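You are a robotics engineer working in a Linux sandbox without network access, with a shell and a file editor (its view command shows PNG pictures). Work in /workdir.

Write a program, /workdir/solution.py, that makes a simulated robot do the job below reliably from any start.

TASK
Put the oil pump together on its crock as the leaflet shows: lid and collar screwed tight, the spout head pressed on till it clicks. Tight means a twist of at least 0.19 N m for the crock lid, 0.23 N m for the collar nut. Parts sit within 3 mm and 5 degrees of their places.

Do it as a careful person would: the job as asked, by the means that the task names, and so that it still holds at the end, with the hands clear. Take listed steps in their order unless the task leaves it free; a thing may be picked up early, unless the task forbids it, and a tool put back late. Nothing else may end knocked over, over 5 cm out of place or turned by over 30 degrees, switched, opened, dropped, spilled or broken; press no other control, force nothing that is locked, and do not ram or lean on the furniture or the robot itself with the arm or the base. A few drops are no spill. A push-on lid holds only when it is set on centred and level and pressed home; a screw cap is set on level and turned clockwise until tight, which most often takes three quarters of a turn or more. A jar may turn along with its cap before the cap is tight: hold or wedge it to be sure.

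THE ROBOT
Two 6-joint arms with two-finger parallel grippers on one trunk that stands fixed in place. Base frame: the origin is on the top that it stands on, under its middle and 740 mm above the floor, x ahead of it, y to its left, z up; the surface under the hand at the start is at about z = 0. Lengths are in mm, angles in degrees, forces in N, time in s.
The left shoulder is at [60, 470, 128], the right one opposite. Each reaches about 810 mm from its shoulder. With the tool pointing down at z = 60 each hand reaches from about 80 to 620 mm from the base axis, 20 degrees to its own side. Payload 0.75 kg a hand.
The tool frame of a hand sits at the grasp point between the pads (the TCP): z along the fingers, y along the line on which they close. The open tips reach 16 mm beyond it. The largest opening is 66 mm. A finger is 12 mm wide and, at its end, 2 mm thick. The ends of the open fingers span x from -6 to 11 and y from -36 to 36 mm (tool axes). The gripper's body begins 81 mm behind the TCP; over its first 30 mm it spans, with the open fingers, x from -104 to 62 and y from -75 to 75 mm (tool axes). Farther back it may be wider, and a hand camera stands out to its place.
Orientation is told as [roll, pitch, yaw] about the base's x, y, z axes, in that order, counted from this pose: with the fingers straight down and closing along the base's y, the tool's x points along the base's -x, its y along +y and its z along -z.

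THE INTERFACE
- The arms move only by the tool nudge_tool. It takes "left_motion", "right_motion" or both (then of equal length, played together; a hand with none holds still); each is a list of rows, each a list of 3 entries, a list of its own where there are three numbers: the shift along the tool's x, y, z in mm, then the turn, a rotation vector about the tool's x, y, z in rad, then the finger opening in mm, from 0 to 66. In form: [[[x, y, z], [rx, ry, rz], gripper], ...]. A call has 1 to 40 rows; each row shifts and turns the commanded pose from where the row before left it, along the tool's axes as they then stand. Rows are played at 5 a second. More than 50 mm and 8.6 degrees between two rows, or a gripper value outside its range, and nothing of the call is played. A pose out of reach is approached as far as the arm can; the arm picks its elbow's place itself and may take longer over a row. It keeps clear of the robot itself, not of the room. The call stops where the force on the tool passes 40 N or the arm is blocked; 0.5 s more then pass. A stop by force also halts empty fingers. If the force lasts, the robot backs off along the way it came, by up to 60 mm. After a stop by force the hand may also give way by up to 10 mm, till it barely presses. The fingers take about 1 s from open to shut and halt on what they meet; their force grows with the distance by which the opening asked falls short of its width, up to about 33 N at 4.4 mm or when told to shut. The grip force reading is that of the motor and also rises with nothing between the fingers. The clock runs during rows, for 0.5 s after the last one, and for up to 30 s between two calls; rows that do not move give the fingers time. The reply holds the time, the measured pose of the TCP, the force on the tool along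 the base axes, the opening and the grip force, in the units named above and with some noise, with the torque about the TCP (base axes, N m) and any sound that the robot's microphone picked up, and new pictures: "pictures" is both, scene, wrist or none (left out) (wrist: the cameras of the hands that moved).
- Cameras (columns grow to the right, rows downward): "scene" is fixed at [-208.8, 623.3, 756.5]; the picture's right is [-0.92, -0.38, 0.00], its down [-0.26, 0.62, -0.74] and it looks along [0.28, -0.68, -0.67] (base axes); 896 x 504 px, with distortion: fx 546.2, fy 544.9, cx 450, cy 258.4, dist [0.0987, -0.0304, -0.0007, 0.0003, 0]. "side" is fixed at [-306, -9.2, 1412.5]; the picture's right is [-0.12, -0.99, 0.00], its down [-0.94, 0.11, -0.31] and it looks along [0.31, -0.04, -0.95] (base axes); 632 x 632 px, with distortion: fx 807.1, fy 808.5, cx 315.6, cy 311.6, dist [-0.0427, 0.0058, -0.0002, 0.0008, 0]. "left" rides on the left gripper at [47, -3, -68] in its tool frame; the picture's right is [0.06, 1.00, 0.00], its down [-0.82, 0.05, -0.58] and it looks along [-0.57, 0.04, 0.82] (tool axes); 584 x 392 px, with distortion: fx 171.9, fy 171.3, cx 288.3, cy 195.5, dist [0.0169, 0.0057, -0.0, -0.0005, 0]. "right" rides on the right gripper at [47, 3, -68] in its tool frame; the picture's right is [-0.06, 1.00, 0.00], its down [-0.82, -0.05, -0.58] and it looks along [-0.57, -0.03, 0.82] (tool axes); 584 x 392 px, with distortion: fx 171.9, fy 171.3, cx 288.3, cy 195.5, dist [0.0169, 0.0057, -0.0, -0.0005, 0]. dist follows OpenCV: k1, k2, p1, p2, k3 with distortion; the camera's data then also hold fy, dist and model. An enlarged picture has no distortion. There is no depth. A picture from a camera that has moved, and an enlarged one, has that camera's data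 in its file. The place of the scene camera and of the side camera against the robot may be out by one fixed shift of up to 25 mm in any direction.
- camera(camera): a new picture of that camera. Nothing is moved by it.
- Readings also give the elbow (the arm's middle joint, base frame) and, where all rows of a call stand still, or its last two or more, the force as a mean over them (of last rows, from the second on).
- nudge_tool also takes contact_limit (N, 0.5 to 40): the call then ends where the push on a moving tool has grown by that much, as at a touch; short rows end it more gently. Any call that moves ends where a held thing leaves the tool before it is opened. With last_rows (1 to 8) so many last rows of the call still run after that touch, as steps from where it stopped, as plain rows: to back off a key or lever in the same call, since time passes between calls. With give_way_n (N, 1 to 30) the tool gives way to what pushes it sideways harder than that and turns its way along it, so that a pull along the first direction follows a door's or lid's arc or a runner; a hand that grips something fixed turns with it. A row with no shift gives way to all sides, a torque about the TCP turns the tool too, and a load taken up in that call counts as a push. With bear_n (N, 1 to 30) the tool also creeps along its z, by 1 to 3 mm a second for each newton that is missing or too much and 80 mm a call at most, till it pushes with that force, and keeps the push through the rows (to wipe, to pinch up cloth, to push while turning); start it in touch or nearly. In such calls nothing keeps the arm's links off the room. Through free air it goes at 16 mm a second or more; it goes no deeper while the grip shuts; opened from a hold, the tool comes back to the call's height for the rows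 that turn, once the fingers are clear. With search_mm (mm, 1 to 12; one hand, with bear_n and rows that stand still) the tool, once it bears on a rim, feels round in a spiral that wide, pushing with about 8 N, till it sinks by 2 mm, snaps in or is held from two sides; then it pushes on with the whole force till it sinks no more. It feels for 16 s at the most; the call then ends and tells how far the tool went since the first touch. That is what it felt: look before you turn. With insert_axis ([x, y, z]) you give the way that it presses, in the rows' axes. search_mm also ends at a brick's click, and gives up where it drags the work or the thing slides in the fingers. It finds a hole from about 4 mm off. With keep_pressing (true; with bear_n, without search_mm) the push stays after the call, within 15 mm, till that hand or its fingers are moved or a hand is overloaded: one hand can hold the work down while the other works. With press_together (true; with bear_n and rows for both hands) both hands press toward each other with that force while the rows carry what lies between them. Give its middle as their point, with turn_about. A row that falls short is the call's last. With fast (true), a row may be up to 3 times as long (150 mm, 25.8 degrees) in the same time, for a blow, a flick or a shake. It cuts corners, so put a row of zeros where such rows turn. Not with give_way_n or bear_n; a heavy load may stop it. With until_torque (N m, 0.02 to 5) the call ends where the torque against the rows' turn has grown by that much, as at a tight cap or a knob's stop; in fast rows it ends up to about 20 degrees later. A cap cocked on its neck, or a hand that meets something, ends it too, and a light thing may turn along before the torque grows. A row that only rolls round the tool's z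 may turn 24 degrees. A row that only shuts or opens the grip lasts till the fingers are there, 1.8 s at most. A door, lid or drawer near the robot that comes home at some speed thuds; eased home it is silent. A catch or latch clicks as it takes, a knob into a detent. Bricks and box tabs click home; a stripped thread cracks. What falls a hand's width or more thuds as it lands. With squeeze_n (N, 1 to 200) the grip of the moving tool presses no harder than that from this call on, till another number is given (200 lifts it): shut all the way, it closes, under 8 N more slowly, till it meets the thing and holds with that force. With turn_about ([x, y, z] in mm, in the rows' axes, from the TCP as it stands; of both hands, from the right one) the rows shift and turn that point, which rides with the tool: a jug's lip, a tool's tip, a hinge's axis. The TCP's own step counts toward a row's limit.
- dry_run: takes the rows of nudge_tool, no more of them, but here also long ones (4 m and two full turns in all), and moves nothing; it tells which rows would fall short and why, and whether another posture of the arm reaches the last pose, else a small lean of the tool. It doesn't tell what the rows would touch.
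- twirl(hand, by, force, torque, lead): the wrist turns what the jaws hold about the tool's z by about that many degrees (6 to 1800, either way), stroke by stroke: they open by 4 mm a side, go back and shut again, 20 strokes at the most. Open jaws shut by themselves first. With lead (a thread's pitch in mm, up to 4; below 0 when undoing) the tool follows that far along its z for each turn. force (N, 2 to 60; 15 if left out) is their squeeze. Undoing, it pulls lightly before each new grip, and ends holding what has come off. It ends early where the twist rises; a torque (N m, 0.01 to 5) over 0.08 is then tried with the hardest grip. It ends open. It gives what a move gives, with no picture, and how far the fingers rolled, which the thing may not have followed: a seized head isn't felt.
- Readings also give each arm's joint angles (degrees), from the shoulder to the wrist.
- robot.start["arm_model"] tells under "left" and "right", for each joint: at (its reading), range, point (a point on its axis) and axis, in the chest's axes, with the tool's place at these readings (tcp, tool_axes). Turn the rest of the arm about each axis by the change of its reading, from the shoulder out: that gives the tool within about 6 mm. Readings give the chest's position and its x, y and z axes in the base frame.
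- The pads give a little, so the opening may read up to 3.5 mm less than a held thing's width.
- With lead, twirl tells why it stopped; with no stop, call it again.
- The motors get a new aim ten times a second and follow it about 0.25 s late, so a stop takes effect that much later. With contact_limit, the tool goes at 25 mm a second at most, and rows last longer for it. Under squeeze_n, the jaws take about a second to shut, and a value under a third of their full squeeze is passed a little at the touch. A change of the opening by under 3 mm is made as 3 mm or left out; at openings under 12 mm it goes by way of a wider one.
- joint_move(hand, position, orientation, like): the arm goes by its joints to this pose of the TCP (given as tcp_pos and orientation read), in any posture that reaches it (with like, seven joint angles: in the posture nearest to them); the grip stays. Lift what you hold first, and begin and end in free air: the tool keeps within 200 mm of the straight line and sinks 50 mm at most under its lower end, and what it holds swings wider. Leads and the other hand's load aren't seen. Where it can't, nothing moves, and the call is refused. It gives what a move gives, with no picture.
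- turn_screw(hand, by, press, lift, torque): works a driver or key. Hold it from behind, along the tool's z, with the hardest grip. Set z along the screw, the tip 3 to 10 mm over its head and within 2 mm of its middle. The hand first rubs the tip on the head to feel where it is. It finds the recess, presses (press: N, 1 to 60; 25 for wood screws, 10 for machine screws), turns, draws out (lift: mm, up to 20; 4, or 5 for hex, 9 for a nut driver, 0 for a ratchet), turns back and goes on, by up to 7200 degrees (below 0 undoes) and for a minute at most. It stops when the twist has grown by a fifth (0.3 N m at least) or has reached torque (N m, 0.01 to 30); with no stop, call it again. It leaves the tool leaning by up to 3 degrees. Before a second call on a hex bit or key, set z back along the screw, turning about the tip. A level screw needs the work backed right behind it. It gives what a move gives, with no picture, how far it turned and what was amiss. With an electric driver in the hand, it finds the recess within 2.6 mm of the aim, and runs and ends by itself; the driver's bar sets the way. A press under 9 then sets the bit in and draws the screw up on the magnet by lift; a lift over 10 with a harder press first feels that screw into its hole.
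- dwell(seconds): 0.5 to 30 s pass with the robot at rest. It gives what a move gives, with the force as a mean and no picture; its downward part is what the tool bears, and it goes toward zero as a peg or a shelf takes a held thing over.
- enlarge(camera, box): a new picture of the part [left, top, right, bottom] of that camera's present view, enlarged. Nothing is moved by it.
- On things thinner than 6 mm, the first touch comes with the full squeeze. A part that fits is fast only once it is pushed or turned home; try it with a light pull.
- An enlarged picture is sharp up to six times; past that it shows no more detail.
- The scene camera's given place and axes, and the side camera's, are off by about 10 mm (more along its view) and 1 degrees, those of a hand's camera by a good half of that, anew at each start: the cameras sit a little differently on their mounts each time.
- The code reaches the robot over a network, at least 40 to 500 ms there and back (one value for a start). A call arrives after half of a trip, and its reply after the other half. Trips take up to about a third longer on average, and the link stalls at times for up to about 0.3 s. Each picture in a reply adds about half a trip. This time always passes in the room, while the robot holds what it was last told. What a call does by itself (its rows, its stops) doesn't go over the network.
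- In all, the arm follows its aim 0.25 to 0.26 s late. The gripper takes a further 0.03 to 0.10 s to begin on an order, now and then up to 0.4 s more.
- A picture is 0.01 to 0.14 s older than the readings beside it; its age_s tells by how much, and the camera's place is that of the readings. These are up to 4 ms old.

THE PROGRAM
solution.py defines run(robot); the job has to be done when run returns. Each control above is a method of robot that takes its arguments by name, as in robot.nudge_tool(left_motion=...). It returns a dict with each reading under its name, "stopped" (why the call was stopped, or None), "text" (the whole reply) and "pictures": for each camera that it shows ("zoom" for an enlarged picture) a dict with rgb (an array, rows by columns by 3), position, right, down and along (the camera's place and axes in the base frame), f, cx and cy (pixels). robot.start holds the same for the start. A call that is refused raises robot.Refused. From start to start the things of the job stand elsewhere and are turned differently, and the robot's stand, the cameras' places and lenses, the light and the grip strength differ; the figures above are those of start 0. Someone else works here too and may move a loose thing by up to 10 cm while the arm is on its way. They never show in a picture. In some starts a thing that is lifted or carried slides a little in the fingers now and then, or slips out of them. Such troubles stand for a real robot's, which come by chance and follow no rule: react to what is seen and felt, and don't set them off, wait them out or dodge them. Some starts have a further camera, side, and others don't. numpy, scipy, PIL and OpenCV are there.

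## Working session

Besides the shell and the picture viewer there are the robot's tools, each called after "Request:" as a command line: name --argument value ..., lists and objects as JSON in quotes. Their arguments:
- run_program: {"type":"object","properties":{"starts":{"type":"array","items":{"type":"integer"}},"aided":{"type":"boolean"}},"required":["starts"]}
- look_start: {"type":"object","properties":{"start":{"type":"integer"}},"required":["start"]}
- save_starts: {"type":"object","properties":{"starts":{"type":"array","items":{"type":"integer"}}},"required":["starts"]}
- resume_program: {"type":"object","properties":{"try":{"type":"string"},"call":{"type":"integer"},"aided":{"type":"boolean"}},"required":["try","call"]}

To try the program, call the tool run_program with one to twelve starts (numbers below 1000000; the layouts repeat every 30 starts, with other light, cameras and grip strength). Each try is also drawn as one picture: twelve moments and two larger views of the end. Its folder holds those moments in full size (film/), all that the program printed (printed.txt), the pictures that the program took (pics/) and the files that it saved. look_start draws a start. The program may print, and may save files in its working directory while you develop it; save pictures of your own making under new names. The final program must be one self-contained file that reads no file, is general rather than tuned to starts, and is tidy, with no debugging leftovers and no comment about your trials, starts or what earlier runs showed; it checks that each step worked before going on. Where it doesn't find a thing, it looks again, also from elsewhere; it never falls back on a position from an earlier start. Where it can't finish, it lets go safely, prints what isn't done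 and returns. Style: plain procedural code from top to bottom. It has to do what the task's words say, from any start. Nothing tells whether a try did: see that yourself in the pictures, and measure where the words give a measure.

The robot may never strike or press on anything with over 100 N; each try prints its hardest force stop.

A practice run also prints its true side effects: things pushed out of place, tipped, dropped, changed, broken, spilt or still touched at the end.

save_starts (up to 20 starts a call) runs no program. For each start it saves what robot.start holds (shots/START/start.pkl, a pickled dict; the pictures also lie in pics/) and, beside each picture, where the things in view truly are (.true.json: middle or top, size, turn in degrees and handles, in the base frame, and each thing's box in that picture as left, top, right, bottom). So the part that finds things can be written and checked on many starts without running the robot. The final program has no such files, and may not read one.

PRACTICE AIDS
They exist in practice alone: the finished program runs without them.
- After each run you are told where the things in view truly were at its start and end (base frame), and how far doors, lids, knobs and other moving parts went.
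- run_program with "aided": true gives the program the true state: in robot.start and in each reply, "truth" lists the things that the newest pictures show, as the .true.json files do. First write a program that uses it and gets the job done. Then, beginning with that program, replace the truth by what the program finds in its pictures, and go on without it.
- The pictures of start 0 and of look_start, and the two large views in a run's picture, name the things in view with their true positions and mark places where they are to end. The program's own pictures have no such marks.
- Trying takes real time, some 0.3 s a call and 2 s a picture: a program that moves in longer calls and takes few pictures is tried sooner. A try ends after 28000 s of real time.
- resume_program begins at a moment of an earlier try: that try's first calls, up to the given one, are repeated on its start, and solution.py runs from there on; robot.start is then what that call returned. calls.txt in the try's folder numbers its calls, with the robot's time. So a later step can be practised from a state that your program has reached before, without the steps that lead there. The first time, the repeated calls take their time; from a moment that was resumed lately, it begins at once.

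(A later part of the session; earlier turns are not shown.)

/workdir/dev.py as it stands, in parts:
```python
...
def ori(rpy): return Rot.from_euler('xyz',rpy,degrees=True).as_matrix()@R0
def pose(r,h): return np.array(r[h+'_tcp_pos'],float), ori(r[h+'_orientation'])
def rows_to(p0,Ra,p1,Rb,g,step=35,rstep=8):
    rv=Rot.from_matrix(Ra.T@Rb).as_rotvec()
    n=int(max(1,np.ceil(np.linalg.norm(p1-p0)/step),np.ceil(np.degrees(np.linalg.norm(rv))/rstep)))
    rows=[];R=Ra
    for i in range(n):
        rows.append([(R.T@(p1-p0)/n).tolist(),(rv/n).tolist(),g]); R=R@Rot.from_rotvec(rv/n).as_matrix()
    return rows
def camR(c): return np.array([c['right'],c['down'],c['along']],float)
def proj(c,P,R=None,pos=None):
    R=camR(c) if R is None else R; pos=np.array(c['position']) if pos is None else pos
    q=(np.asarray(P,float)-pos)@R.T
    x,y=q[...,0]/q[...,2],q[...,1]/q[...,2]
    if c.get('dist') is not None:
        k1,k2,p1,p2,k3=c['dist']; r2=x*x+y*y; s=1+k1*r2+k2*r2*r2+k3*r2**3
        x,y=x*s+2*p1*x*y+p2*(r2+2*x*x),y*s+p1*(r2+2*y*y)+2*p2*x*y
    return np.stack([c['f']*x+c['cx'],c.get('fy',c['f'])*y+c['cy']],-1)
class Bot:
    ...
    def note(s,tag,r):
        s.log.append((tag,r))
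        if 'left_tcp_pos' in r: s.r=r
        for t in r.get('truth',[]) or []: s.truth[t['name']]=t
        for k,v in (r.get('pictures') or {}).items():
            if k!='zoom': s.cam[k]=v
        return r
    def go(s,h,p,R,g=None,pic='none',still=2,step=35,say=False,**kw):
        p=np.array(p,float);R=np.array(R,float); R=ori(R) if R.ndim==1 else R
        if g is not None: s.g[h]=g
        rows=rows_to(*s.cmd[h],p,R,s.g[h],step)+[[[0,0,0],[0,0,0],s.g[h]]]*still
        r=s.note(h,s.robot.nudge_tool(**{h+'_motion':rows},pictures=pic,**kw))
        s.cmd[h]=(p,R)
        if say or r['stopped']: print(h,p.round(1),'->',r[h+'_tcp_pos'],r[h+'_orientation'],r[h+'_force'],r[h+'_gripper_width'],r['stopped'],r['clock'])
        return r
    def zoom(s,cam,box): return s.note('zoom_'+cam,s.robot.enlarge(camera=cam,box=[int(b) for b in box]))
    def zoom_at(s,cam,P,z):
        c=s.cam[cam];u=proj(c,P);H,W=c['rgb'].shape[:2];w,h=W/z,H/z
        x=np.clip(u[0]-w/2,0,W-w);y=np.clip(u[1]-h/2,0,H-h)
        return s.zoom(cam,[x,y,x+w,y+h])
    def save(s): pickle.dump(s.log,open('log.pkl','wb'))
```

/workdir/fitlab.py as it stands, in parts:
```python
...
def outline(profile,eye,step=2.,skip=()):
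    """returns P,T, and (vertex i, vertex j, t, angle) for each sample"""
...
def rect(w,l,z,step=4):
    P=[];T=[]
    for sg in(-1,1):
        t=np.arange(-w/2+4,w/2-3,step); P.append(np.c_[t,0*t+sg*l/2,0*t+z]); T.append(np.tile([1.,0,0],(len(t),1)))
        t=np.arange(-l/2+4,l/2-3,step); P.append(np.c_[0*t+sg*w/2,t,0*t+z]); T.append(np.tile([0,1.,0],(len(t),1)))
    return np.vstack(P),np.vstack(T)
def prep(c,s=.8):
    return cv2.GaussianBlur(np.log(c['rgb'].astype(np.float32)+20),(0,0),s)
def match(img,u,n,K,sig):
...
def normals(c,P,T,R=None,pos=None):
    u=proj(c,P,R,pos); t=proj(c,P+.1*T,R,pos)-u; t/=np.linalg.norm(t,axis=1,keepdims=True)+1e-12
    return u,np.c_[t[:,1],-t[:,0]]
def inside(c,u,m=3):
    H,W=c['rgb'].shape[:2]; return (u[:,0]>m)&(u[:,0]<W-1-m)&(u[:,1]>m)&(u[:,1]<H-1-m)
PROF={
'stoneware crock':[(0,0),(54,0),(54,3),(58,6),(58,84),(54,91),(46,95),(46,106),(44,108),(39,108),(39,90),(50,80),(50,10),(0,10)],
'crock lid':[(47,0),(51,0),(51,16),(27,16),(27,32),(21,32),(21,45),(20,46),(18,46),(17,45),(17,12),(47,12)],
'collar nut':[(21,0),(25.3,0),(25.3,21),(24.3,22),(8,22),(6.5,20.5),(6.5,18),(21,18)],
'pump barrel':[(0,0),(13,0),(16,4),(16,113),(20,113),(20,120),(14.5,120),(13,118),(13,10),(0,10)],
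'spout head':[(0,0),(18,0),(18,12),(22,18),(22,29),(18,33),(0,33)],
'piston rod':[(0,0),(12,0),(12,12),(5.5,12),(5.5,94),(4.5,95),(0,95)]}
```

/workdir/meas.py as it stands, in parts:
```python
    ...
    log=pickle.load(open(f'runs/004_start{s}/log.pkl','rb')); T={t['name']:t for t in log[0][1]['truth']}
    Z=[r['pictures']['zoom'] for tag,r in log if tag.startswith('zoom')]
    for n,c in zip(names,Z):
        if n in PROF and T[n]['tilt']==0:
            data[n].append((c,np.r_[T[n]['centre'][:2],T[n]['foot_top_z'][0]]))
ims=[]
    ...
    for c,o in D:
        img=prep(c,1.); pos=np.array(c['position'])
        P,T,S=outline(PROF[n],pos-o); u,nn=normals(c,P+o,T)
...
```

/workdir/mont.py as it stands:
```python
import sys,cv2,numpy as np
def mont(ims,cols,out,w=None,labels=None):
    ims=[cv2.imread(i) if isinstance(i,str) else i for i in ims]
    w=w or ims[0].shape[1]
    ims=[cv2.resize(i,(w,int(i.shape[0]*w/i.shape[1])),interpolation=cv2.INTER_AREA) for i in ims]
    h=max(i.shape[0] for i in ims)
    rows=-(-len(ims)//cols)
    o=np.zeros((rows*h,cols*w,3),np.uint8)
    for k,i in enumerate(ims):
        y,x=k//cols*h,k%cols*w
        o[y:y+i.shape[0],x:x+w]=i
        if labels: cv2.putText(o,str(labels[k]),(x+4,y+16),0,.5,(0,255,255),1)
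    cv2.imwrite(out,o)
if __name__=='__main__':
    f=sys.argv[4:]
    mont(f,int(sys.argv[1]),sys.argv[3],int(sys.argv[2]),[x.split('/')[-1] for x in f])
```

View /workdir/v/a.png

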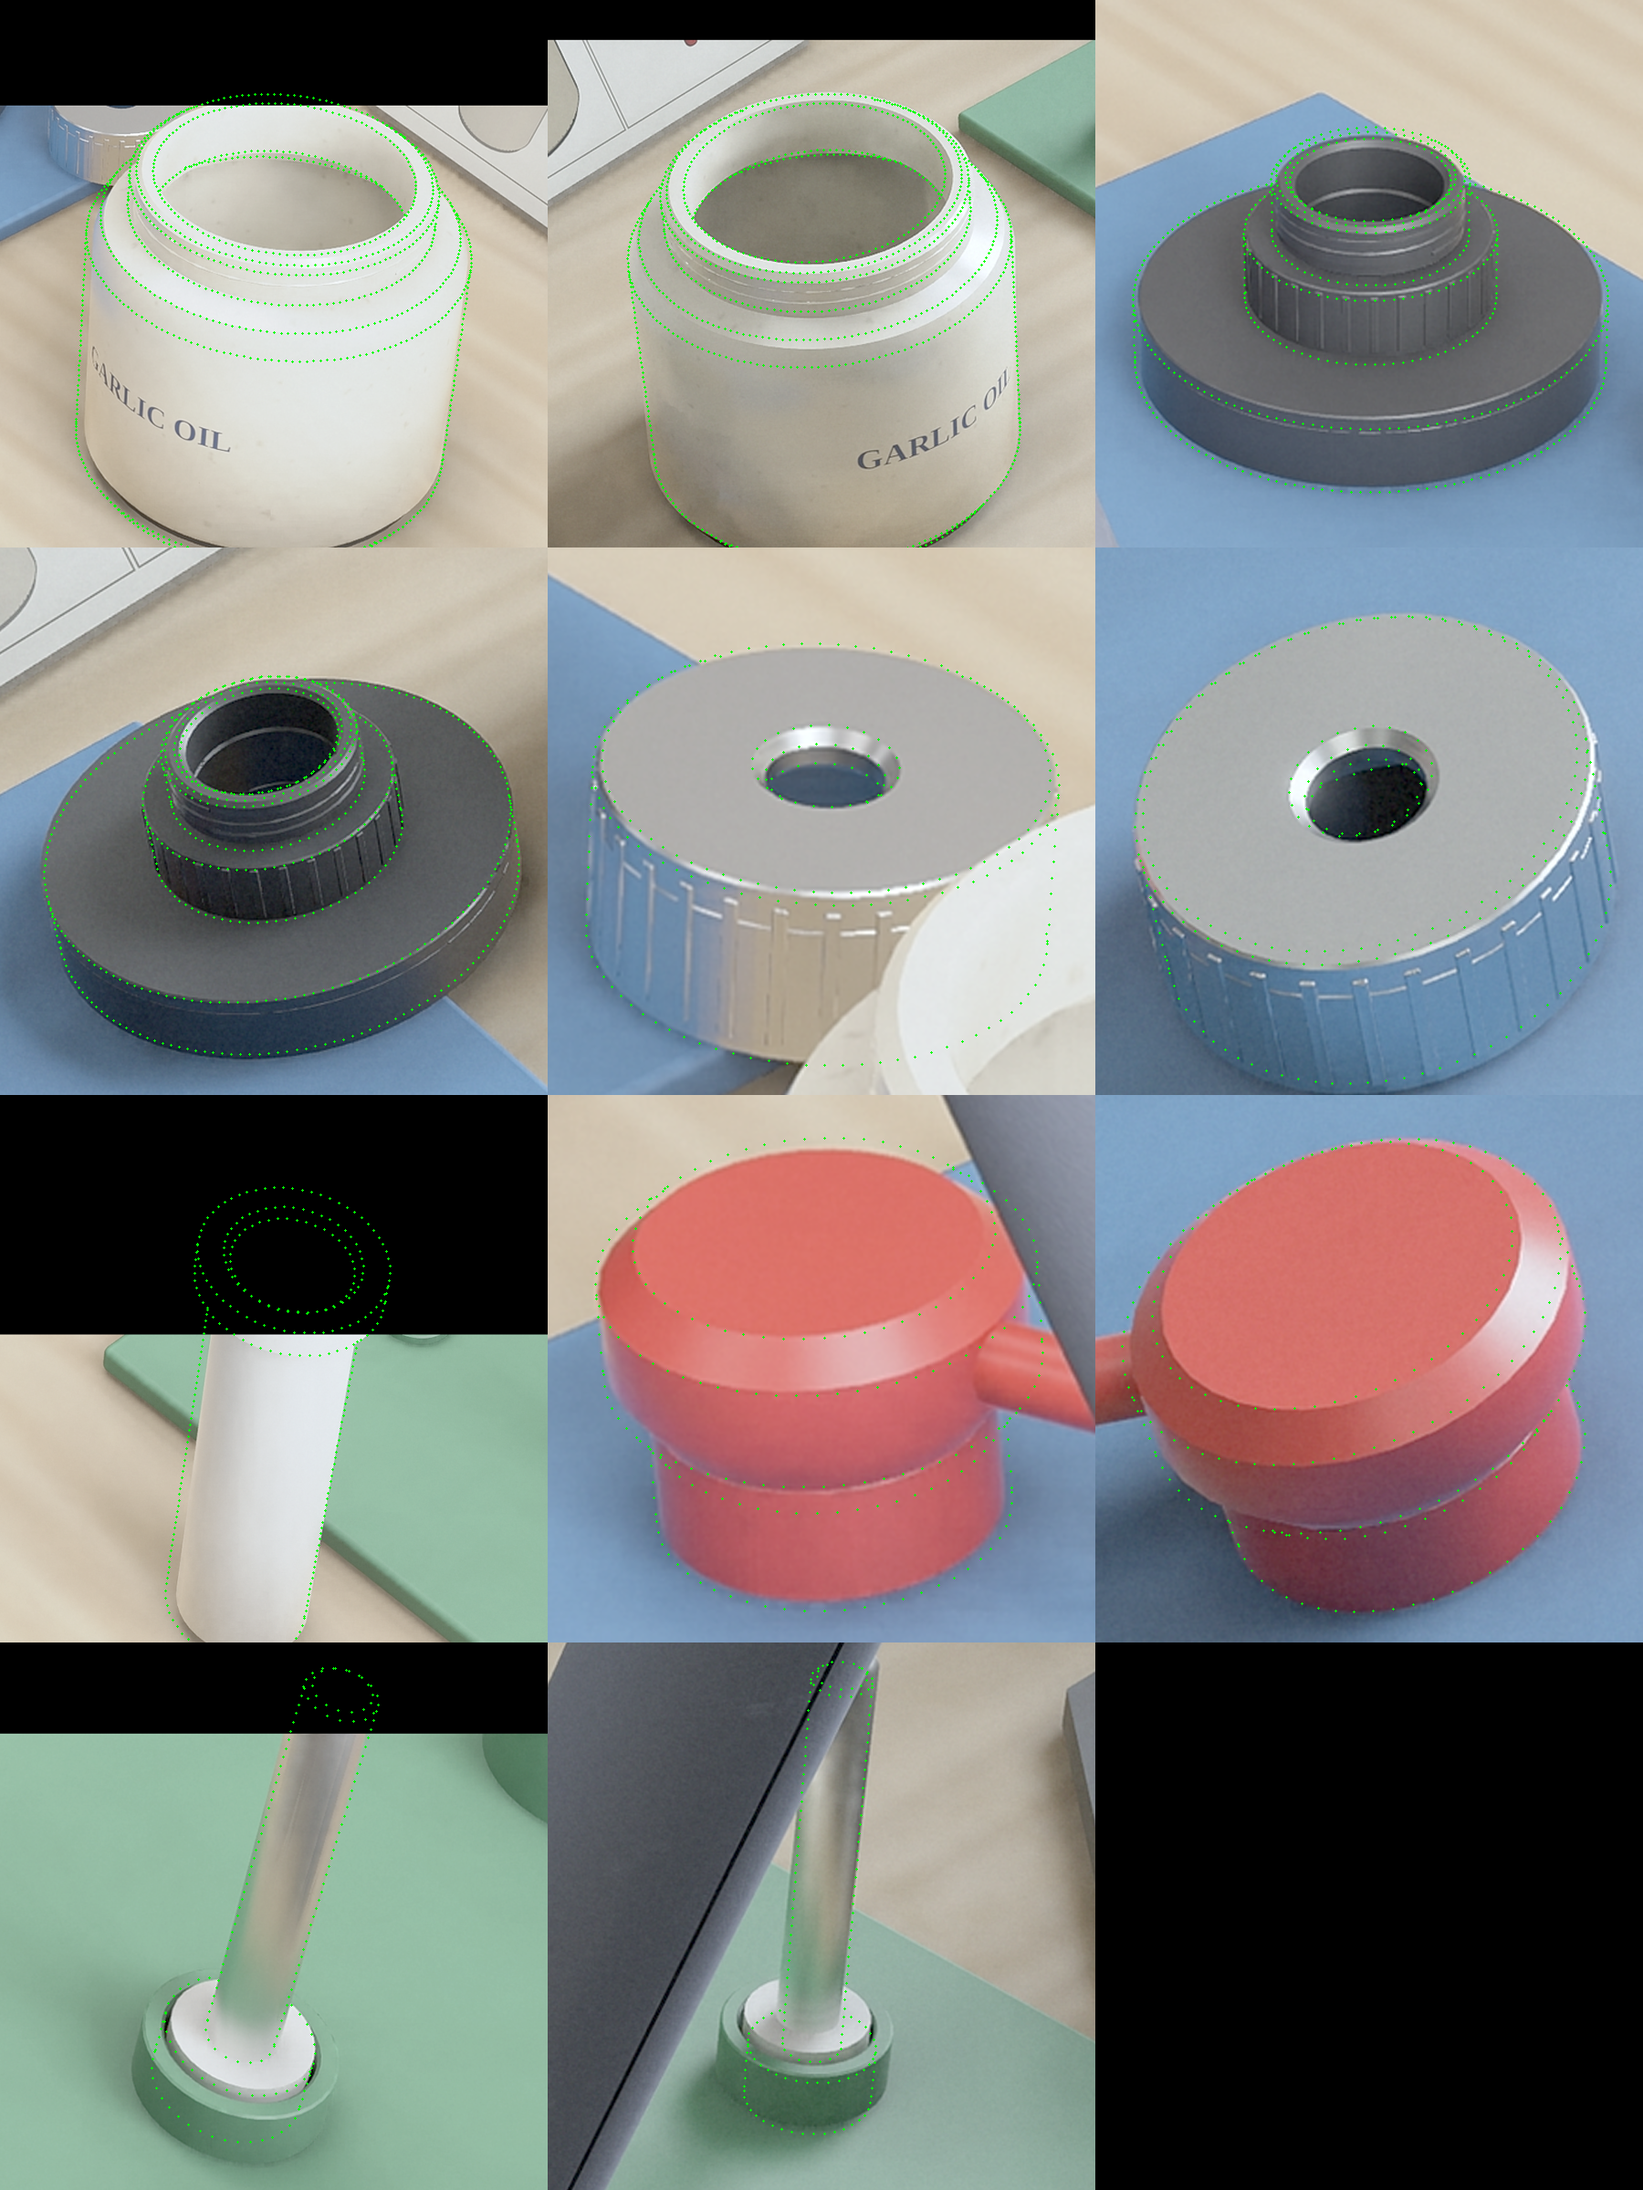

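```bash
cd /workdir; cat > camfit.py <<'E'
from fitlab import *
from mont import mont
import sys
PROF['stoneware crock']=[(0,0),(54,0),(54,3),(58,6),(58,88),(54,93),(46,96),(46,106.5),(44.5,108),(40,108),(40,90),(50,80),(50,10),(0,10)]
def world(T,eye):
    Ps,Ts,Is=[],[],[]
    for k,(n,t) in enumerate(T.items()):
        if 'board' in n:
            P,Tn=rect(t['size'][0],t['size'][1],7.3); R=Rot.from_euler('z',t['yaw'],degrees=True).as_matrix()
            P=P@R.T+np.r_[t['centre'][:2],0];Tn=Tn@R.T
        elif n in PROF and t['tilt']==0 and n not in('spout head',):
            o=np.r_[t['centre'][:2],t['foot_top_z'][0]]
            P,Tn,S=outline(PROF[n],eye-o,3,skip={'stoneware crock':(1,2,5,6,7,11,12),'crock lid':(0,4,5,6,8,10,11),'collar nut':(0,2,6,7),'pump barrel':(1,3,8)}.get(n,())); P=P+o
        else: continue
        Ps.append(P);Ts.append(Tn)
    return np.vstack(Ps),np.vstack(Ts)
def fitcam(c,T,tcp,mask,init=None):
    img=prep(c,.7); R,pos=camR(c),np.array(c['position'],float)
    U,_,Vt=np.linalg.svd(R);R=U@Vt
    P,Tn=world(T,pos)
    gx=cv2.Sobel(img,-1,1,0)/8;gy=cv2.Sobel(img,-1,0,1)/8
    M=np.array([cv2.GaussianBlur(np.minimum(np.linalg.norm(gx*np.cos(a)+gy*np.sin(a),axis=2),.1).astype(np.float32),(0,0),2.) for a in np.arange(8)*np.pi/8])
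    M=np.array([(m-cv2.GaussianBlur(m,(0,0),8))*~mask for m in M])
    def app(x,R,pos):
        D=Rot.from_rotvec(x[:3]).as_matrix(); return R@D.T, tcp+D@(pos-tcp)+x[3:]
    v=((P-pos)@R[2]>30); P,Tn=P[v],Tn[v]
    u,n=normals(c,P,Tn,R,pos); v=inside(c,u,-20); P,Tn,n=P[v],Tn[v],n[v]
    kk=np.round(np.arctan2(n[:,1],n[:,0])/np.pi*8).astype(int)%8
    def sc(x):
        u=proj(c,P,*app(x,R,pos)); v=inside(c,u,0); u=np.round(u[v]).astype(int); return M[kk[v],u[:,1],u[:,0]].sum()
    rng=np.random.default_rng(0); mu=np.zeros(6) if init is None else init; sd=np.r_[[.04]*3,[5]*3]*(1 if init is None else .5)
    X=mu+sd*rng.normal(size=(1500,6)); S=np.array([sc(x) for x in X])
    for it in range(6):
        k=np.argsort(-S)[:20]; sd=sd*.6; Y=X[np.repeat(k,12)]+sd*rng.normal(size=(240,6))
        X=np.vstack([X[k],Y]); S=np.r_[S[k],[sc(y) for y in Y]]
    R1,p1=app(X[S.argmax()],R,pos)
    for sig in(4,3,3,2,2,1.5,1.5,1,1):
        P,Tn=world(T,p1); v=((P-p1)@R1[2]>30); P,Tn=P[v],Tn[v]
        u,n=normals(c,P,Tn,R1,p1); v=inside(c,u); v[v]=~mask[u[v,1].astype(int),u[v,0].astype(int)]
        P,u,n=P[v],u[v],n[v]
        d,w=match(img,u,n,8,sig); w=w/(1+(d/(.5*sig))**2)**2
        J=np.array([((proj(c,P,*app(e*1e-4,R1,p1))-u)*n).sum(1)*1e4 for e in np.eye(6)]).T
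        H=J.T@(J*w[:,None])+np.diag([1,1,1,1e-4,1e-4,1e-4]); x=np.linalg.solve(H,J.T@(w*d)); R1,p1=app(x,R1,p1)
    D=R1.T@R; x=np.r_[Rot.from_matrix(D).as_rotvec(),p1-tcp-D@(pos-tcp)]
    im=c['rgb'][...,::-1].copy()
    for uu in u: cv2.circle(im,tuple(np.round(uu).astype(int)),0,(0,0,255),-1)
    return R1,p1,x,w.mean(),np.sqrt(np.diag(np.linalg.inv(H)))*1.5,im
if __name__=='__main__':
    s=int(sys.argv[1]); log=pickle.load(open(f'runs/003_start{s}/log.pkl','rb'))
    T={t['name']:t for h,r in log for t in r['truth']}
    out=[];ims=[]
    for hand in('right','left'):
        L=[r for h,r in log if h==hand and hand in r['pictures'] and r[hand+'_gripper_width']>60]
        mask=cv2.dilate((np.percentile([r['pictures'][hand]['rgb'].max(2) for r in L],80,axis=0)<95).astype(np.uint8),np.ones((7,7)))>0
        mask[:130]=False
        for r in L:
            c=r['pictures'][hand]; R1,p1,x,q,sd,im=fitcam(c,T,np.array(r[hand+'_tcp_pos']),mask)
            print(hand,np.round(r[hand+'_tcp_pos']).astype(int),np.round(r[hand+'_orientation']).astype(int),'rot',np.degrees(x[:3]).round(1),'tr',x[3:].round(1),'q %.2f sd %.2f %.1f'%(q,np.degrees(sd[:3].max()),sd[3:].max()))
            out.append((hand,{k:v for k,v in r.items() if k!='pictures'},{k:v for k,v in c.items() if k!='rgb'},R1,p1,q,sd)); ims.append(im)
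    pickle.dump(out,open(f'camfit{s}.pkl','wb')); mont(ims[::4],3,f'v/a{s}.png')
E
(python3 camfit.py 3 > v/3.txt &  python3 camfit.py 1; wait; cat v/3.txt)
```

```text
right [ 203 -248  232] [0 0 0] rot [-1.5 -1.8 -3.1] tr [ 7.7 -0.2  3.5] q 0.39 sd 0.15 0.5
right [ 201 -153  233] [0 0 0] rot [-1.4 -2.2 -3. ] tr [6.8 0.5 4.4] q 0.27 sd 0.14 0.4
right [201 -21 234] [0 0 0] rot [-1.6 -2.1 -3.3] tr [6.2 1.4 6.7] q 0.29 sd 0.15 0.5
right [ 121 -150  227] [0 0 0] rot [-1.4 -2.2 -3. ] tr [8.3 2.5 4.4] q 0.31 sd 0.13 0.5
right [ 118 -248  200] [0 0 0] rot [-1.3 -2.1 -2.8] tr [8.9 0.8 4.6] q 0.34 sd 0.15 0.5
right [ 200 -252  172] [0 0 0] rot [-1.8 -1.7 -2.7] tr [7.9 0.5 4.7] q 0.39 sd 0.14 0.4
right [ 199 -202  172] [ 0 -1 30] rot [-1.  -1.9 -2.6] tr [7.1 1.4 3.5] q 0.31 sd 0.12 0.4
right [ 200 -201  172] [ 0  0 60] rot [-0.8 -1.2 -2.7] tr [6.7 1.7 4.4] q 0.40 sd 0.16 0.5
right [ 200 -201  171] [ 0  0 90] rot [-0.6 -1.2 -2.8] tr [2.9 1.3 4. ] q 0.30 sd 0.15 0.5
right [ 171 -101  202] [ 0 -1 60] rot [-0.6 -1.9 -3. ] tr [4.6 1.8 5. ] q 0.38 sd 0.20 0.7
right [171 -22 202] [ 0  0 60] rot [-0.8 -1.9 -3.2] tr [4.1 3.8 6.5] q 0.33 sd 0.18 0.5
right [171 -20 262] [ 0  0 60] rot [-0.8 -1.6 -3.7] tr [4.4 4.3 7.7] q 0.32 sd 0.21 0.8
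right [171 -21 260] [0 0 0] rot [-1.1 -2.  -3.5] tr [7.3 0.8 4. ] q 0.27 sd 0.13 0.5
right [ 170 -118  237] [  0  -1 -40] rot [-1.3 -1.7 -2.9] tr [ 8.2 -2.9  6.2] q 0.36 sd 0.22 0.9
right [ 173 -200  237] [ 0 20  0] rot [-3.  -1.6 -2.4] tr [8.7 0.6 2.1] q 0.36 sd 0.14 0.5
right [ 170 -200  238] [  0 -20   0] rot [ 0.3 -2.3 -3. ] tr [7.  0.9 6.9] q 0.35 sd 0.14 0.4
right [ 170 -151  238] [25  0  0] rot [-1.1 -0.3 -2.7] tr [ 7.4 -2.7  2. ] q 0.29 sd 0.15 0.5
right [ 170 -152  240] [-24   0   0] rot [-0.8 -3.5 -2.5] tr [7.5 1.  4.8] q 0.32 sd 0.17 0.6
right [ 198 -251  230] [0 0 0] rot [-1.5 -1.8 -3.1] tr [ 7.7 -0.1  3.8] q 0.39 sd 0.15 0.5
right [ 247 -332  297] [0 0 0] rot [-1.8 -1.1 -3.4] tr [ 6.  -0.5  4. ] q 0.43 sd 0.23 1.0
left [252 329 300] [-1  0  0] rot [-4.   0.9  3.3] tr [-4.6 -4.7  6.8] q 0.34 sd 0.29 1.6
left [202 251 236] [-1  0  0] rot [-4.   2.   3.6] tr [-6.7 -4.6  8.3] q 0.30 sd 0.17 0.8
left [202 150 230] [0 0 0] rot [-3.6  2.4  3.6] tr [-7.  -4.9 10. ] q 0.36 sd 0.16 0.6
left [200  21 230] [0 0 0] rot [-3.6  3.1  3.2] tr [-5.7 -4.7 13.7] q 0.32 sd 0.16 0.5
left [121 149 230] [0 0 0] rot [-3.   2.7  3.9] tr [-10.6  -6.3   9.8] q 0.40 sd 0.16 0.6
left [120 250 202] [0 0 0] rot [-3.4  3.7  3.9] tr [-7.3 -5.8 11.6] q 0.30 sd 0.25 0.9
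left [199 252 170] [0 0 0] rot [-2.9  2.1  4.4] tr [-7.3 -9.7  9.8] q 0.35 sd 0.22 0.7
left [199 204 168] [  0   0 -30] rot [-3.7  2.   4.4] tr [-10.3  -5.   10.1] q 0.31 sd 0.25 0.7
left [199 202 169] [  0   0 -60] rot [-2.9  2.5  4.5] tr [-8.7 -4.7 10.2] q 0.35 sd 0.16 0.5
left [199 202 169] [  0   0 -90] rot [-2.6  2.2  4.4] tr [-9.2 -2.7 10.2] q 0.35 sd 0.14 0.5
left [170 103 198] [  1   0 -60] rot [-2.9  2.7  4. ] tr [-10.6  -3.1   9.7] q 0.32 sd 0.24 0.7
left [169  22 200] [  1   0 -60] rot [-2.7  2.7  3.7] tr [-10.   -2.7  10.1] q 0.37 sd 0.17 0.5
left [170  18 260] [  1   0 -60] rot [-3.4  2.5  3.2] tr [-10.1   1.6  13.3] q 0.36 sd 0.22 0.8
left [170  18 256] [0 0 0] rot [-3.1  3.   3.3] tr [-6.3 -4.9 11.8] q 0.32 sd 0.14 0.6
left [169 120 237] [ 0 -1 40] rot [-3.6  2.5  3.7] tr [-5.4 -5.3 11.1] q 0.42 sd 0.19 0.8
left [171 197 239] [ 0 20  0] rot [-2.2  2.   4.1] tr [-4.2 -8.  12. ] q 0.42 sd 0.16 0.7
left [170 200 239] [  0 -20   0] rot [-4.   3.1  3.1] tr [-11.8  -3.6   6.1] q 0.33 sd 0.16 0.7
left [171 150 238] [-25   0   0] rot [-3.4  3.6  3.7] tr [-6.5 -2.7 14.8] q 0.32 sd 0.15 0.6
left [169 153 239] [25  0  0] rot [-2.8  1.7  3.6] tr [-7.5 -8.6  4.6] q 0.45 sd 0.26 1.1
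left [199 250 231] [0 0 0] rot [-3.5  2.   3.8] tr [-7.4 -7.   9.3] q 0.34 sd 0.18 0.8
left [248 331 293] [0 0 0] rot [-3.5  1.3  3.2] tr [-2.  -6.2  9.4] q 0.36 sd 0.32 1.7
right [ 200 -250  231] [0 0 0] rot [-2.8 -1.1  0.3] tr [-5.  -2.1  5.1] q 0.42 sd 0.17 0.6
right [ 200 -152  229] [0 0 0] rot [-2.4 -1.4  0.4] tr [-4.9 -2.1  4.7] q 0.33 sd 0.13 0.4
right [199 -23 230] [0 0 0] rot [-2.4 -1.8 -0. ] tr [-6.2 -0.8  4. ] q 0.30 sd 0.14 0.5
right [ 120 -148  228] [0 0 0] rot [-2.2 -2.2  0.4] tr [-4.  -1.   3.4] q 0.29 sd 0.13 0.4
right [ 118 -249  201] [0 0 0] rot [-2.6 -1.7  0.6] tr [-2.2 -0.6  5.4] q 0.32 sd 0.12 0.4
right [ 200 -253  169] [0 0 0] rot [-3.5 -0.8  0.8] tr [-3.3  0.5  5.5] q 0.54 sd 0.23 0.8
right [ 199 -202  170] [ 0  0 30] rot [-2.8 -1.5  0.8] tr [-4.3 -6.2  4.7] q 0.42 sd 0.18 0.6
right [ 200 -201  170] [ 0  0 60] rot [-2.9 -1.3  0.7] tr [-0.2 -9.   5.3] q 0.33 sd 0.23 0.8
right [ 200 -201  170] [ 0  0 90] rot [-2.7 -1.3  0.8] tr [  4.3 -11.2   4.6] q 0.29 sd 0.13 0.4
right [ 170 -104  199] [ 0  0 60] rot [-2.5 -2.   0.5] tr [ -0.8 -10.    4.6] q 0.38 sd 0.22 0.8
right [171 -22 199] [ 0  0 60] rot [-2.3 -2.1  0.3] tr [-1.5 -8.6  3.5] q 0.31 sd 0.17 0.5
right [171 -21 259] [ 0  0 60] rot [-2.1 -1.9 -0.2] tr [-1.7 -9.   3.1] q 0.30 sd 0.22 0.9
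right [171 -21 260] [0 0 0] rot [-2.3 -1.9 -0.2] tr [-6.5 -0.4  3.3] q 0.29 sd 0.14 0.6
right [ 169 -118  237] [  0  -1 -40] rot [-1.7 -1.7  0.3] tr [-2.   3.5  4.8] q 0.26 sd 0.17 0.6
right [ 171 -198  239] [ 0 20  0] rot [-3.  -0.9  0.9] tr [-2.7 -1.1  5.9] q 0.36 sd 0.14 0.5
right [ 170 -199  240] [  0 -20   0] rot [-2.  -2.2 -0.2] tr [-4.9 -0.   3.6] q 0.41 sd 0.14 0.5
right [ 171 -150  240] [25  0  0] rot [-2.4 -1.5  0.9] tr [-6.2 -4.8  1.3] q 0.37 sd 0.15 0.5
right [ 170 -151  239] [-25   0   0] rot [-2.2 -1.9 -0. ] tr [-5.   1.3  5.9] q 0.37 sd 0.18 0.7
right [ 200 -249  229] [0 0 0] rot [-2.7 -1.2  0.3] tr [-4.9 -2.3  4.8] q 0.43 sd 0.16 0.5
right [ 252 -330  296] [0 0 0] rot [-1.5  0.3 -0. ] tr [-5.  -8.4  0.9] q 0.37 sd 0.31 1.8
left [254 328 300] [0 0 0] rot [-2.4 -0.4 -1.3] tr [-6.1  0.7  6.2] q 0.37 sd 0.32 1.9
left [201 251 232] [0 0 0] rot [-2.4  0.4 -0.9] tr [-8.3  0.7  5.1] q 0.34 sd 0.20 0.9
left [199 154 231] [0 0 0] rot [-2.2  0.6 -1.1] tr [-8.3  0.5  6.1] q 0.40 sd 0.15 0.5
left [199  21 229] [0 0 0] rot [-2.   0.8 -1.3] tr [-7.5  0.7  6.6] q 0.36 sd 0.13 0.4
left [121 148 228] [0 0 0] rot [-1.8  0.9 -0.9] tr [-10.8   0.2   6. ] q 0.44 sd 0.15 0.6
left [119 250 200] [0 0 0] rot [-1.9  0.6 -0.7] tr [-11.6   0.    5.5] q 0.38 sd 0.19 0.7
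left [199 253 170] [0 0 0] rot [-3.   0.3 -0.9] tr [-8.3  2.7  6.5] q 0.38 sd 0.23 0.8
left [200 203 169] [  0   0 -30] rot [-2.4  0.3 -0.5] tr [-7.3  0.8  6. ] q 0.33 sd 0.22 0.7
left [200 202 170] [  0   0 -60] rot [-2.5  1.1 -0.6] tr [-2.4  1.   6.2] q 0.33 sd 0.14 0.5
left [201 201 170] [  0   0 -90] rot [-2.5  1.3 -0.6] tr [-0.7  0.2  6.5] q 0.34 sd 0.13 0.5
left [170 102 200] [  0   0 -60] rot [-2.4  1.  -0.8] tr [-4.3  1.4  5.6] q 0.31 sd 0.17 0.6
left [171  23 199] [  0   0 -60] rot [-2.3  1.2 -1.1] tr [-3.6  1.8  5.7] q 0.37 sd 0.17 0.5
left [171  21 260] [  0   0 -60] rot [-2.9  1.3 -1.6] tr [-3.3  4.9  7.9] q 0.35 sd 0.24 0.9
left [171  20 259] [ 0 -1  0] rot [-1.9  1.  -1.5] tr [-7.2  0.6  6.8] q 0.38 sd 0.15 0.6
left [169 119 238] [ 0 -1 40] rot [-1.7  0.9 -1. ] tr [-10.3  -2.1   6.9] q 0.44 sd 0.17 0.7
left [171 198 238] [ 0 20  0] rot [-2.7  0.3 -0.5] tr [-6.  -1.1  8.2] q 0.41 sd 0.19 0.8
left [170 200 238] [  0 -20   0] rot [-1.2  0.8 -1.1] tr [-13.2   1.9   2.5] q 0.38 sd 0.21 0.9
left [171 150 237] [-25   0   0] rot [-2.2 -0.2 -0.3] tr [-8.3  2.2  6.3] q 0.37 sd 0.16 0.6
left [169 152 240] [25  0  0] rot [-1.3  1.7 -1.2] tr [-8.4 -3.6  3.8] q 0.49 sd 0.24 1.0
left [201 250 229] [0 0 0] rot [-2.2  0.6 -1. ] tr [-7.3  0.3  5.9] q 0.33 sd 0.19 0.8
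left [252 331 296] [0 0 0] rot [-2.5 -0.2 -1.4] tr [-4.6  0.6  5. ] q 0.36 sd 0.29 1.6
```

```bash
cd /workdir; cat > kinfit.py <<'E'
from dev import *
from scipy.optimize import least_squares
np.set_printoptions(suppress=True,linewidth=200,precision=2)
IDX=[0,1,3,4,5,6]
def chain(m,q):
    R=np.eye(3);t=np.zeros(3);ax=[];pt=[]
    for i,k in enumerate(IDX):
        a=unit(m['axis'][k]);p=np.array(m['point'][k],float)
        ax.append(R@a);pt.append(R@p+t+[0,0,128])
        D=Rot.from_rotvec(a*np.radians(q[i]-m['at'][k])).as_matrix()
        t=t+R@(p-D@p);R=R@D
    return R@np.array(m['tool_axes']).T,R@m['tcp']+t+[0,0,128],np.array(ax),np.array(pt)
def unit(v): v=np.asarray(v,float); return v/np.linalg.norm(v)
def grav(ax,pt,tcp):
    com=[(pt[1]+pt[2])/2,(pt[2]+pt[4])/2,pt[5]]; ms=[.8,.7,.9]; st=[1,2,5]
    tau=np.zeros(6)
    for c,m,s in zip(com,ms,st):
        for j in range(s+1): tau[j]+=ax[j]@np.cross(c-pt[j],[0,0,-9.8*m])/1000
    return tau
if __name__=='__main__':
  for s in(1,3):
    D=pickle.load(open(f'camfit{s}.pkl','rb')); AM=pickle.load(open(f'shots/{s}/start.pkl','rb'))['arm_model']
    for hand in('right','left'):
        L=[d for d in D if d[0]==hand]; m=AM[hand]
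        pre=[]
        for h,r,c,R1,p1,q,sd in L:
            q=np.array(r[h+'_joint angles'])[IDX]; R,t,ax,pt=chain(m,q)
            pre.append((q,R,t,grav(ax,pt,t),*pose(r,h),camR(c),np.array(c['position']),R1,p1))
        print(s,hand,'fk err',np.abs([p[2]-p[4] for p in pre]).max(0), 'mount',np.mean([p[5].T@(p[7]-p[4]) for p in pre],0),np.std([p[5].T@(p[7]-p[4]) for p in pre],0))
        def res(x,use):
            x=x*use;o=[]
            for q,R,t,tau,pr,Rr,Rc,pc,R1,p1 in pre:
                R2,t2,_,_=chain(m,q+x[:6]+x[12:18]*tau)
                Dl=R2@R.T; pc2=t2+Dl@(pc-pr)+(pr-t)+R2@x[9:12]; Rc2=Dl@Rr@Rot.from_rotvec(np.radians(x[6:9])).as_matrix()@Rr.T@Rc.T
                B=Rot.from_rotvec(np.radians(x[18:21])).as_matrix(); b=np.array(m['point'][0])+[0,0,48]
                pc2=b+B@(pc2-b)+x[21:24];Rc2=B@Rc2
                e=Rot.from_matrix(Rc2@R1).as_rotvec()
                o.append(np.r_[np.degrees(e)/.2,(pc2-p1+np.cross(e,[0,0,-200]))/.6])
            return np.r_[np.ravel(o),x/np.r_[[3]*6,[1]*3,[5]*3,[1]*6,[1]*3,[5]*3]]
        for name,use in(('off+mount',np.r_[[1]*12,[0]*12]),('+sag',np.r_[[1]*18,[0]*6]),('+base',np.ones(24))):
            f=least_squares(res,np.zeros(24),args=(use,),loss='soft_l1'); e=f.fun[:-24].reshape(-1,6)*np.r_[[.2]*3,[.6]*3]
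            print('  ',name,'rms',np.sqrt((e**2).mean(0)),'\n      off',f.x[:6],'mount',f.x[6:12],'sag',f.x[12:18],'base',f.x[18:])
E
python3 kinfit.py
```

```text
1 right fk err [0.54 0.48 0.57] mount [ 47.76   2.52 -68.03] [0.22 0.43 0.22]
   off+mount rms [0.24 0.21 0.09 0.53 0.66 1.51] 
      off [ 0.28  0.17 -0.29 -1.75  0.58  3.15] mount [ 0.22 -0.46  0.15 -3.53  2.76 -3.32] sag [0. 0. 0. 0. 0. 0.] base [0. 0. 0. 0. 0. 0.]
   +sag rms [0.32 0.17 0.09 0.52 0.61 0.97] 
      off [ 0.25  0.81 -1.24 -1.73  0.67  3.07] mount [ 0.11 -0.55  0.19 -3.12  2.33 -3.64] sag [-0.   -0.1   0.22 -0.33 -0.15  0.  ] base [0. 0. 0. 0. 0. 0.]
   +base rms [0.25 0.14 0.09 0.42 0.53 0.9 ] 
      off [ 0.5  -0.2   0.32 -1.6   0.7   3.39] mount [ 0.09 -0.61  0.21 -2.58  1.99 -4.88] sag [ 0.   -0.05 -0.04 -0.14 -0.19  0.  ] base [-0.24  0.01  0.09  3.96  1.9  -1.07]
1 left fk err [0.45 0.33 0.51] mount [ 47.71  -3.   -68.59] [0.22 0.42 0.17]
   off+mount rms [0.38 0.31 0.12 0.77 1.54 1.43] 
      off [-0.44 -1.11  0.7   2.93 -1.58  3.09] mount [ 0.42  0.51 -0.26  0.94 -2.41 -7.59] sag [0. 0. 0. 0. 0. 0.] base [0. 0. 0. 0. 0. 0.]
   +sag rms [0.39 0.32 0.12 0.76 1.52 1.33] 
      off [-0.44 -1.25  2.41  2.94 -1.63  3.09] mount [ 0.4   0.51 -0.26  0.85 -2.45 -7.64] sag [ 0.    0.02 -0.45  0.24  0.3   0.  ] base [0. 0. 0. 0. 0. 0.]
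   +base rms [0.31 0.26 0.1  0.47 0.52 1.11] 
      off [-0.73  0.42 -1.2   2.5  -1.5   2.79] mount [ 0.21  0.48 -0.18  1.03 -3.44 -6.86] sag [ 0.   -0.05  0.18 -0.31 -0.13  0.  ] base [-0.57  0.38  0.09 -7.39  3.34 -0.58]
3 right fk err [0.58 0.31 0.49] mount [ 46.64   2.19 -68.02] [0.39 0.16 0.16]
   off+mount rms [0.41 0.19 0.09 0.37 0.73 1.22] 
      off [ 0.59  0.7  -0.67 -2.45  1.4   0.21] mount [ 0.22  0.24 -0.    8.05  1.36 -5.26] sag [0. 0. 0. 0. 0. 0.] base [0. 0. 0. 0. 0. 0.]
   +sag rms [0.41 0.13 0.09 0.36 0.71 1.12] 
      off [ 0.57  1.3  -1.42 -2.43  1.51  0.2 ] mount [ 0.11  0.13 -0.02  8.59  0.87 -5.61] sag [ 0.   -0.07  0.15 -0.32 -0.2   0.  ] base [0. 0. 0. 0. 0. 0.]
   +base rms [0.36 0.12 0.07 0.27 0.77 1.09] 
      off [ 0.57  1.37 -0.61 -2.24  1.5   0.26] mount [ 0.09  0.16 -0.01  8.51  0.74 -5.53] sag [ 0.   -0.04  0.04  0.   -0.06  0.  ] base [ 0.47 -0.43  0.07  2.94  2.48 -0.08]
3 left fk err [0.52 0.38 0.5 ] mount [ 46.9   -3.32 -68.51] [0.29 0.22 0.15]
   off+mount rms [0.27 0.21 0.1  0.66 1.02 0.69] 
      off [-0.23 -0.4   0.33  1.95 -1.13 -1.25] mount [ 0.21 -0.64 -0.02  5.33  4.04 -4.92] sag [0. 0. 0. 0. 0. 0.] base [0. 0. 0. 0. 0. 0.]
   +sag rms [0.26 0.21 0.1  0.63 1.02 0.65] 
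      off [-0.22 -0.53  0.75  1.95 -1.19 -1.24] mount [ 0.18 -0.63 -0.02  5.22  3.94 -5.04] sag [ 0.    0.02 -0.1   0.13 -0.    0.  ] base [0. 0. 0. 0. 0. 0.]
   +base rms [0.26 0.15 0.09 0.35 0.5  0.58] 
      off [-0.65  0.72 -0.74  1.83 -1.23 -1.61] mount [ 0.13 -0.5   0.08  4.2   3.68 -6.44] sag [-0.   -0.04  0.13 -0.37 -0.33 -0.  ] base [-0.4  -0.15  0.06 -5.01  1.45 -1.55]
```

```bash
cd /workdir; cat > t.py <<'E'
from kinfit import *
D=pickle.load(open(f'camfit1.pkl','rb'));AM=pickle.load(open(f'shots/1/start.pkl','rb'))['arm_model']
M0=None
for h,r,c,R1,p1,q,sd in D[:20]:
    p,R=pose(r,h); M=R.T@camR(c).T
    if M0 is None: M0=M
    R2,t2,_,_=chain(AM[h],np.array(r[h+'_joint angles'])[IDX])
    print(np.round(r[h+'_orientation']),R.T@(np.array(c['position'])-p),np.degrees(Rot.from_matrix(M@M0.T).as_rotvec()),'|',R2.T@(np.array(c['position'])-t2),np.degrees(Rot.from_matrix(R2.T@camR(c).T@M0.T).as_rotvec()),t2-p)
print(M0.T)
for s in range(6):
    st=pickle.load(open(f'shots/{s}/start.pkl','rb'))
    for h in('left','right'):
        p,R=pose(st,h);c=st['pictures'][h];print(h,R.T@(c['position']-p),(camR(c)@R).ravel().round(3).tolist(),c['cx'],c['cy'],c['fy'],c['dist'])
E
python3 t.py
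```

```text
[-0.  0.  0.] [ 47.91   2.45 -67.93] [ 0. -0. -0.] | [ 47.84   2.44 -67.65] [ 0.03  0.04 -0.05] [-0.03 -0.    0.31]
[ 0. -0.  0.] [ 48.03   2.17 -68.02] [-0.04  0.02 -0.06] | [ 47.57   2.29 -67.95] [-0.02 -0.04 -0.01] [-0.52 -0.06  0.02]
[ 0. -0.  0.] [ 47.72   2.44 -68.12] [-0.   -0.02 -0.01] | [ 48.16   2.4  -68.07] [-0.01  0.04 -0.11] [ 0.49 -0.06  0.1 ]
[-0. -0.  0.] [ 47.82   2.42 -68.25] [0.04 0.02 0.  ] | [ 47.84   2.27 -68.39] [-0.03 -0.01 -0.04] [-0.03  0.04 -0.15]
[ 0. -0.  0.] [ 47.5    2.2  -68.42] [-0.01  0.04  0.  ] | [ 47.68   2.36 -68.08] [-0.01  0.   -0.01] [ 0.13 -0.18  0.31]
[ 0. -0.  0.] [ 47.91   2.26 -68.31] [ 0.03  0.03 -0.07] | [ 47.85   2.37 -68.  ] [ 0.04  0.01 -0.08] [-0.08 -0.11  0.3 ]
[ 0. -1. 30.] [ 47.88   2.45 -68.21] [-0.05  0.07 -0.07] | [ 48.16   2.72 -67.9 ] [ 0.05  0.05 -0.07] [ 0.28 -0.02  0.29]
[-0. -0. 60.] [ 47.99   3.22 -68.03] [-0.01 -0.02 -0.04] | [ 47.8    3.56 -68.5 ] [ 0.01 -0.06 -0.05] [ 0.16 -0.37 -0.5 ]
[-0. -0. 90.] [ 47.68   3.51 -67.88] [ 0.    0.02 -0.03] | [ 47.25   3.92 -68.06] [-0.05 -0.02 -0.11] [ 0.54 -0.48 -0.2 ]
[-0. -1. 60.] [ 47.48   3.13 -67.8 ] [-0.06  0.01 -0.04] | [ 47.56   3.29 -67.65] [ 0.01  0.11 -0.07] [0.18 0.11 0.23]
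[-0. -0. 60.] [ 48.12   3.   -67.85] [ 0.02  0.06 -0.08] | [ 48.08   3.11 -68.09] [-0.02  0.01 -0.04] [ 0.06 -0.14 -0.27]
[-0. -0. 60.] [ 47.89   3.01 -67.95] [ 0.01  0.06 -0.02] | [ 48.07   3.03 -68.48] [-0.01  0.01  0.03] [ 0.06  0.1  -0.57]
[ 0. -0.  0.] [ 48.02   2.48 -68.44] [ 0.02 -0.03 -0.07] | [ 47.88   2.27 -68.35] [ 0.02  0.02 -0.02] [-0.08  0.25  0.13]
[ -0.  -1. -40.] [ 47.34   1.68 -67.8 ] [ 0.   -0.   -0.02] | [ 47.58   1.72 -67.73] [ 0.04  0.04 -0.09] [ 0.18 -0.22  0.1 ]
[ 0. 20.  0.] [ 47.79   2.32 -67.67] [ 0.01 -0.05  0.  ] | [ 47.9    2.33 -67.71] [ 0.03  0.01 -0.06] [ 0.17 -0.05 -0.04]
[ -0. -20.   0.] [ 47.97   2.38 -68.27] [-0.02 -0.01 -0.01] | [ 47.74   2.46 -68.42] [ 0.01 -0.01 -0.06] [-0.17 -0.08 -0.21]
[25. -0. -0.] [ 47.63   2.07 -68.12] [-0.04  0.02 -0.07] | [ 48.15   2.4  -68.35] [-0.09  0.04 -0.08] [ 0.54 -0.28 -0.36]
[-24.  -0.   0.] [ 47.48   2.47 -67.89] [-0.06  0.03 -0.09] | [ 47.7    2.79 -67.83] [-0.03 -0.03 -0.09] [ 0.15 -0.26  0.13]
[ 0. -0. -0.] [ 47.65   2.42 -67.75] [ 0.03  0.07 -0.05] | [ 47.59   2.33 -67.81] [0.01 0.04 0.01] [-0.1   0.1  -0.08]
[ 0.  0. -0.] [ 47.44   2.27 -67.83] [ 0.    0.06 -0.03] | [ 47.81   2.42 -68.04] [-0.02  0.05 -0.11] [ 0.35 -0.25 -0.22]
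[[-0.06  1.    0.  ]
 [-0.82 -0.05 -0.58]
 [-0.57 -0.04  0.82]]
left [ 46.92  -3.3  -68.48] [0.06, 0.998, -0.001, -0.816, 0.048, -0.576, -0.575, 0.035, 0.818] 288.3 195.5 171.3 [ 0.02  0.01 -0.   -0.    0.  ]
right [ 46.37   2.58 -67.98] [-0.061, 0.998, 0.0, -0.816, -0.05, -0.575, -0.574, -0.036, 0.818] 288.3 195.5 171.3 [ 0.02  0.01 -0.   -0.    0.  ]
left [ 48.    -2.89 -68.35] [0.06, 0.998, 0.0, -0.817, 0.05, -0.575, -0.574, 0.034, 0.818] 288.3 195.5 171.3 [ 0.02  0.01 -0.   -0.    0.  ]
right [ 47.88   2.52 -67.82] [-0.061, 0.998, -0.0, -0.816, -0.05, -0.575, -0.574, -0.034, 0.818] 288.3 195.5 171.3 [ 0.02  0.01 -0.   -0.    0.  ]
left [ 46.68  -2.39 -68.44] [0.06, 0.998, 0.001, -0.817, 0.05, -0.575, -0.574, 0.034, 0.818] 288.3 195.5 171.3 [ 0.02  0.01 -0.   -0.    0.  ]
right [ 46.88   3.35 -68.23] [-0.06, 0.998, 0.002, -0.818, -0.048, -0.574, -0.573, -0.036, 0.819] 288.3 195.5 171.3 [ 0.02  0.01 -0.   -0.    0.  ]
left [ 46.81  -3.55 -68.26] [0.059, 0.998, 0.0, -0.816, 0.048, -0.576, -0.575, 0.034, 0.817] 288.3 195.5 171.3 [ 0.02  0.01 -0.   -0.    0.  ]
right [ 46.4    2.55 -68.04] [-0.062, 0.998, 0.002, -0.816, -0.05, -0.575, -0.574, -0.037, 0.818] 288.3 195.5 171.3 [ 0.02  0.01 -0.   -0.    0.  ]
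left [ 47.08  -2.17 -68.63] [0.059, 0.998, -0.001, -0.817, 0.047, -0.575, -0.574, 0.034, 0.818] 288.3 195.5 171.3 [ 0.02  0.01 -0.   -0.    0.  ]
right [ 47.57   3.64 -67.83] [-0.061, 0.998, -0.0, -0.817, -0.05, -0.575, -0.574, -0.035, 0.818] 288.3 195.5 171.3 [ 0.02  0.01 -0.   -0.    0.  ]
left [ 47.19  -1.99 -68.63] [0.06, 0.998, 0.0, -0.816, 0.049, -0.576, -0.575, 0.034, 0.818] 288.3 195.5 171.3 [ 0.02  0.01 -0.   -0.    0.  ]
right [ 49.29   3.25 -67.23] [-0.059, 0.998, -0.001, -0.816, -0.049, -0.577, -0.576, -0.033, 0.817] 288.3 195.5 171.3 [ 0.02  0.01 -0.   -0.    0.  ]
```

```bash
cd /workdir; cat > solution.py <<'E'
import sys; sys.path.insert(0,'/workdir')
from dev import *
def run(robot):
    b=Bot(robot)
    T=dict(b.truth)
    S={'left':1,'right':-1}
    def both(p,rpy):
        A={h:(np.array([p[0],s*p[1],p[2]],float),ori([s*rpy[0],rpy[1],s*rpy[2]])) for h,s in S.items()}
        rows={h:rows_to(*b.cmd[h],*A[h],66) for h in S}; n=max(map(len,rows.values()))+2
        r=b.note('both',robot.nudge_tool(pictures='wrist',**{h+'_motion':rows[h]+[[[0,0,0],[0,0,0],66]]*(n-len(rows[h])) for h in S}))
        b.cmd.update(A)
        if r['stopped']: print(r['text'])
    both([260,200,290],[0,0,0])
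    for p,rpy in [([190,260,270],[0,0,0]),([170,330,250],[0,0,-90]),([170,200,250],[0,0,-90]),([120,220,250],[0,0,-150]),([170,170,250],[0,-20,0]),([160,220,250],[25,0,-45]),([170,200,250],[0,20,-60])]:
        both(p,rpy)
        for h in S: b.zoom(h,[120,0,464,230])
    both([200,300,260],[0,0,-60])
    for h,s in S.items():
        for p,rpy in [([180,0,260],[0,0,-75]),([190,0,200],[0,0,-10]),([170,0,200],[0,0,-120])]:
            b.go(h,[p[0],p[1]-20,p[2]],[s*rpy[0],rpy[1],s*rpy[2]],pic='wrist')
            b.zoom(h,[150,0,434,190])
        b.go(h,[170,s*230,220],[0,0,-s*60])
        b.zoom(h,[200,115,380,235])
        b.go(h,[170,s*230,220],[0,0,-s*60],g=20,still=6)
        b.zoom(h,[230,125,350,205])
        b.go(h,[170,s*230,220],[0,0,-s*60],g=66,still=3)
        for n in (['pump barrel','valve ball','pump spring','piston rod'] if h=='right' else ['crock lid','collar nut','spout head']):
            c=np.array(T[n]['centre']); top=T[n]['foot_top_z'][1]
            yaw=np.degrees(np.arctan2(c[1]-s*470,c[0]-60))
            b.go(h,[c[0],c[1],220],[0,0,yaw])
            for dz,dy in((max(top+55,100),0),(max(top+90,150),50*s)):
                b.go(h,[c[0],c[1],dz],[0,0,yaw+dy],pic='wrist')
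                big={'crock lid':2.2,'pump barrel':2.5,'spout head':2.5,'piston rod':3}.get(n,4)
                b.zoom_at(h,c,big); b.log[-1]=('part_'+n,b.log[-1][1])
            b.go(h,[c[0],c[1],220],[0,0,yaw])
        b.go(h,[200,s*300,260],[0,0,-s*60])
    b.save()
E
```

```text
(no output)
```

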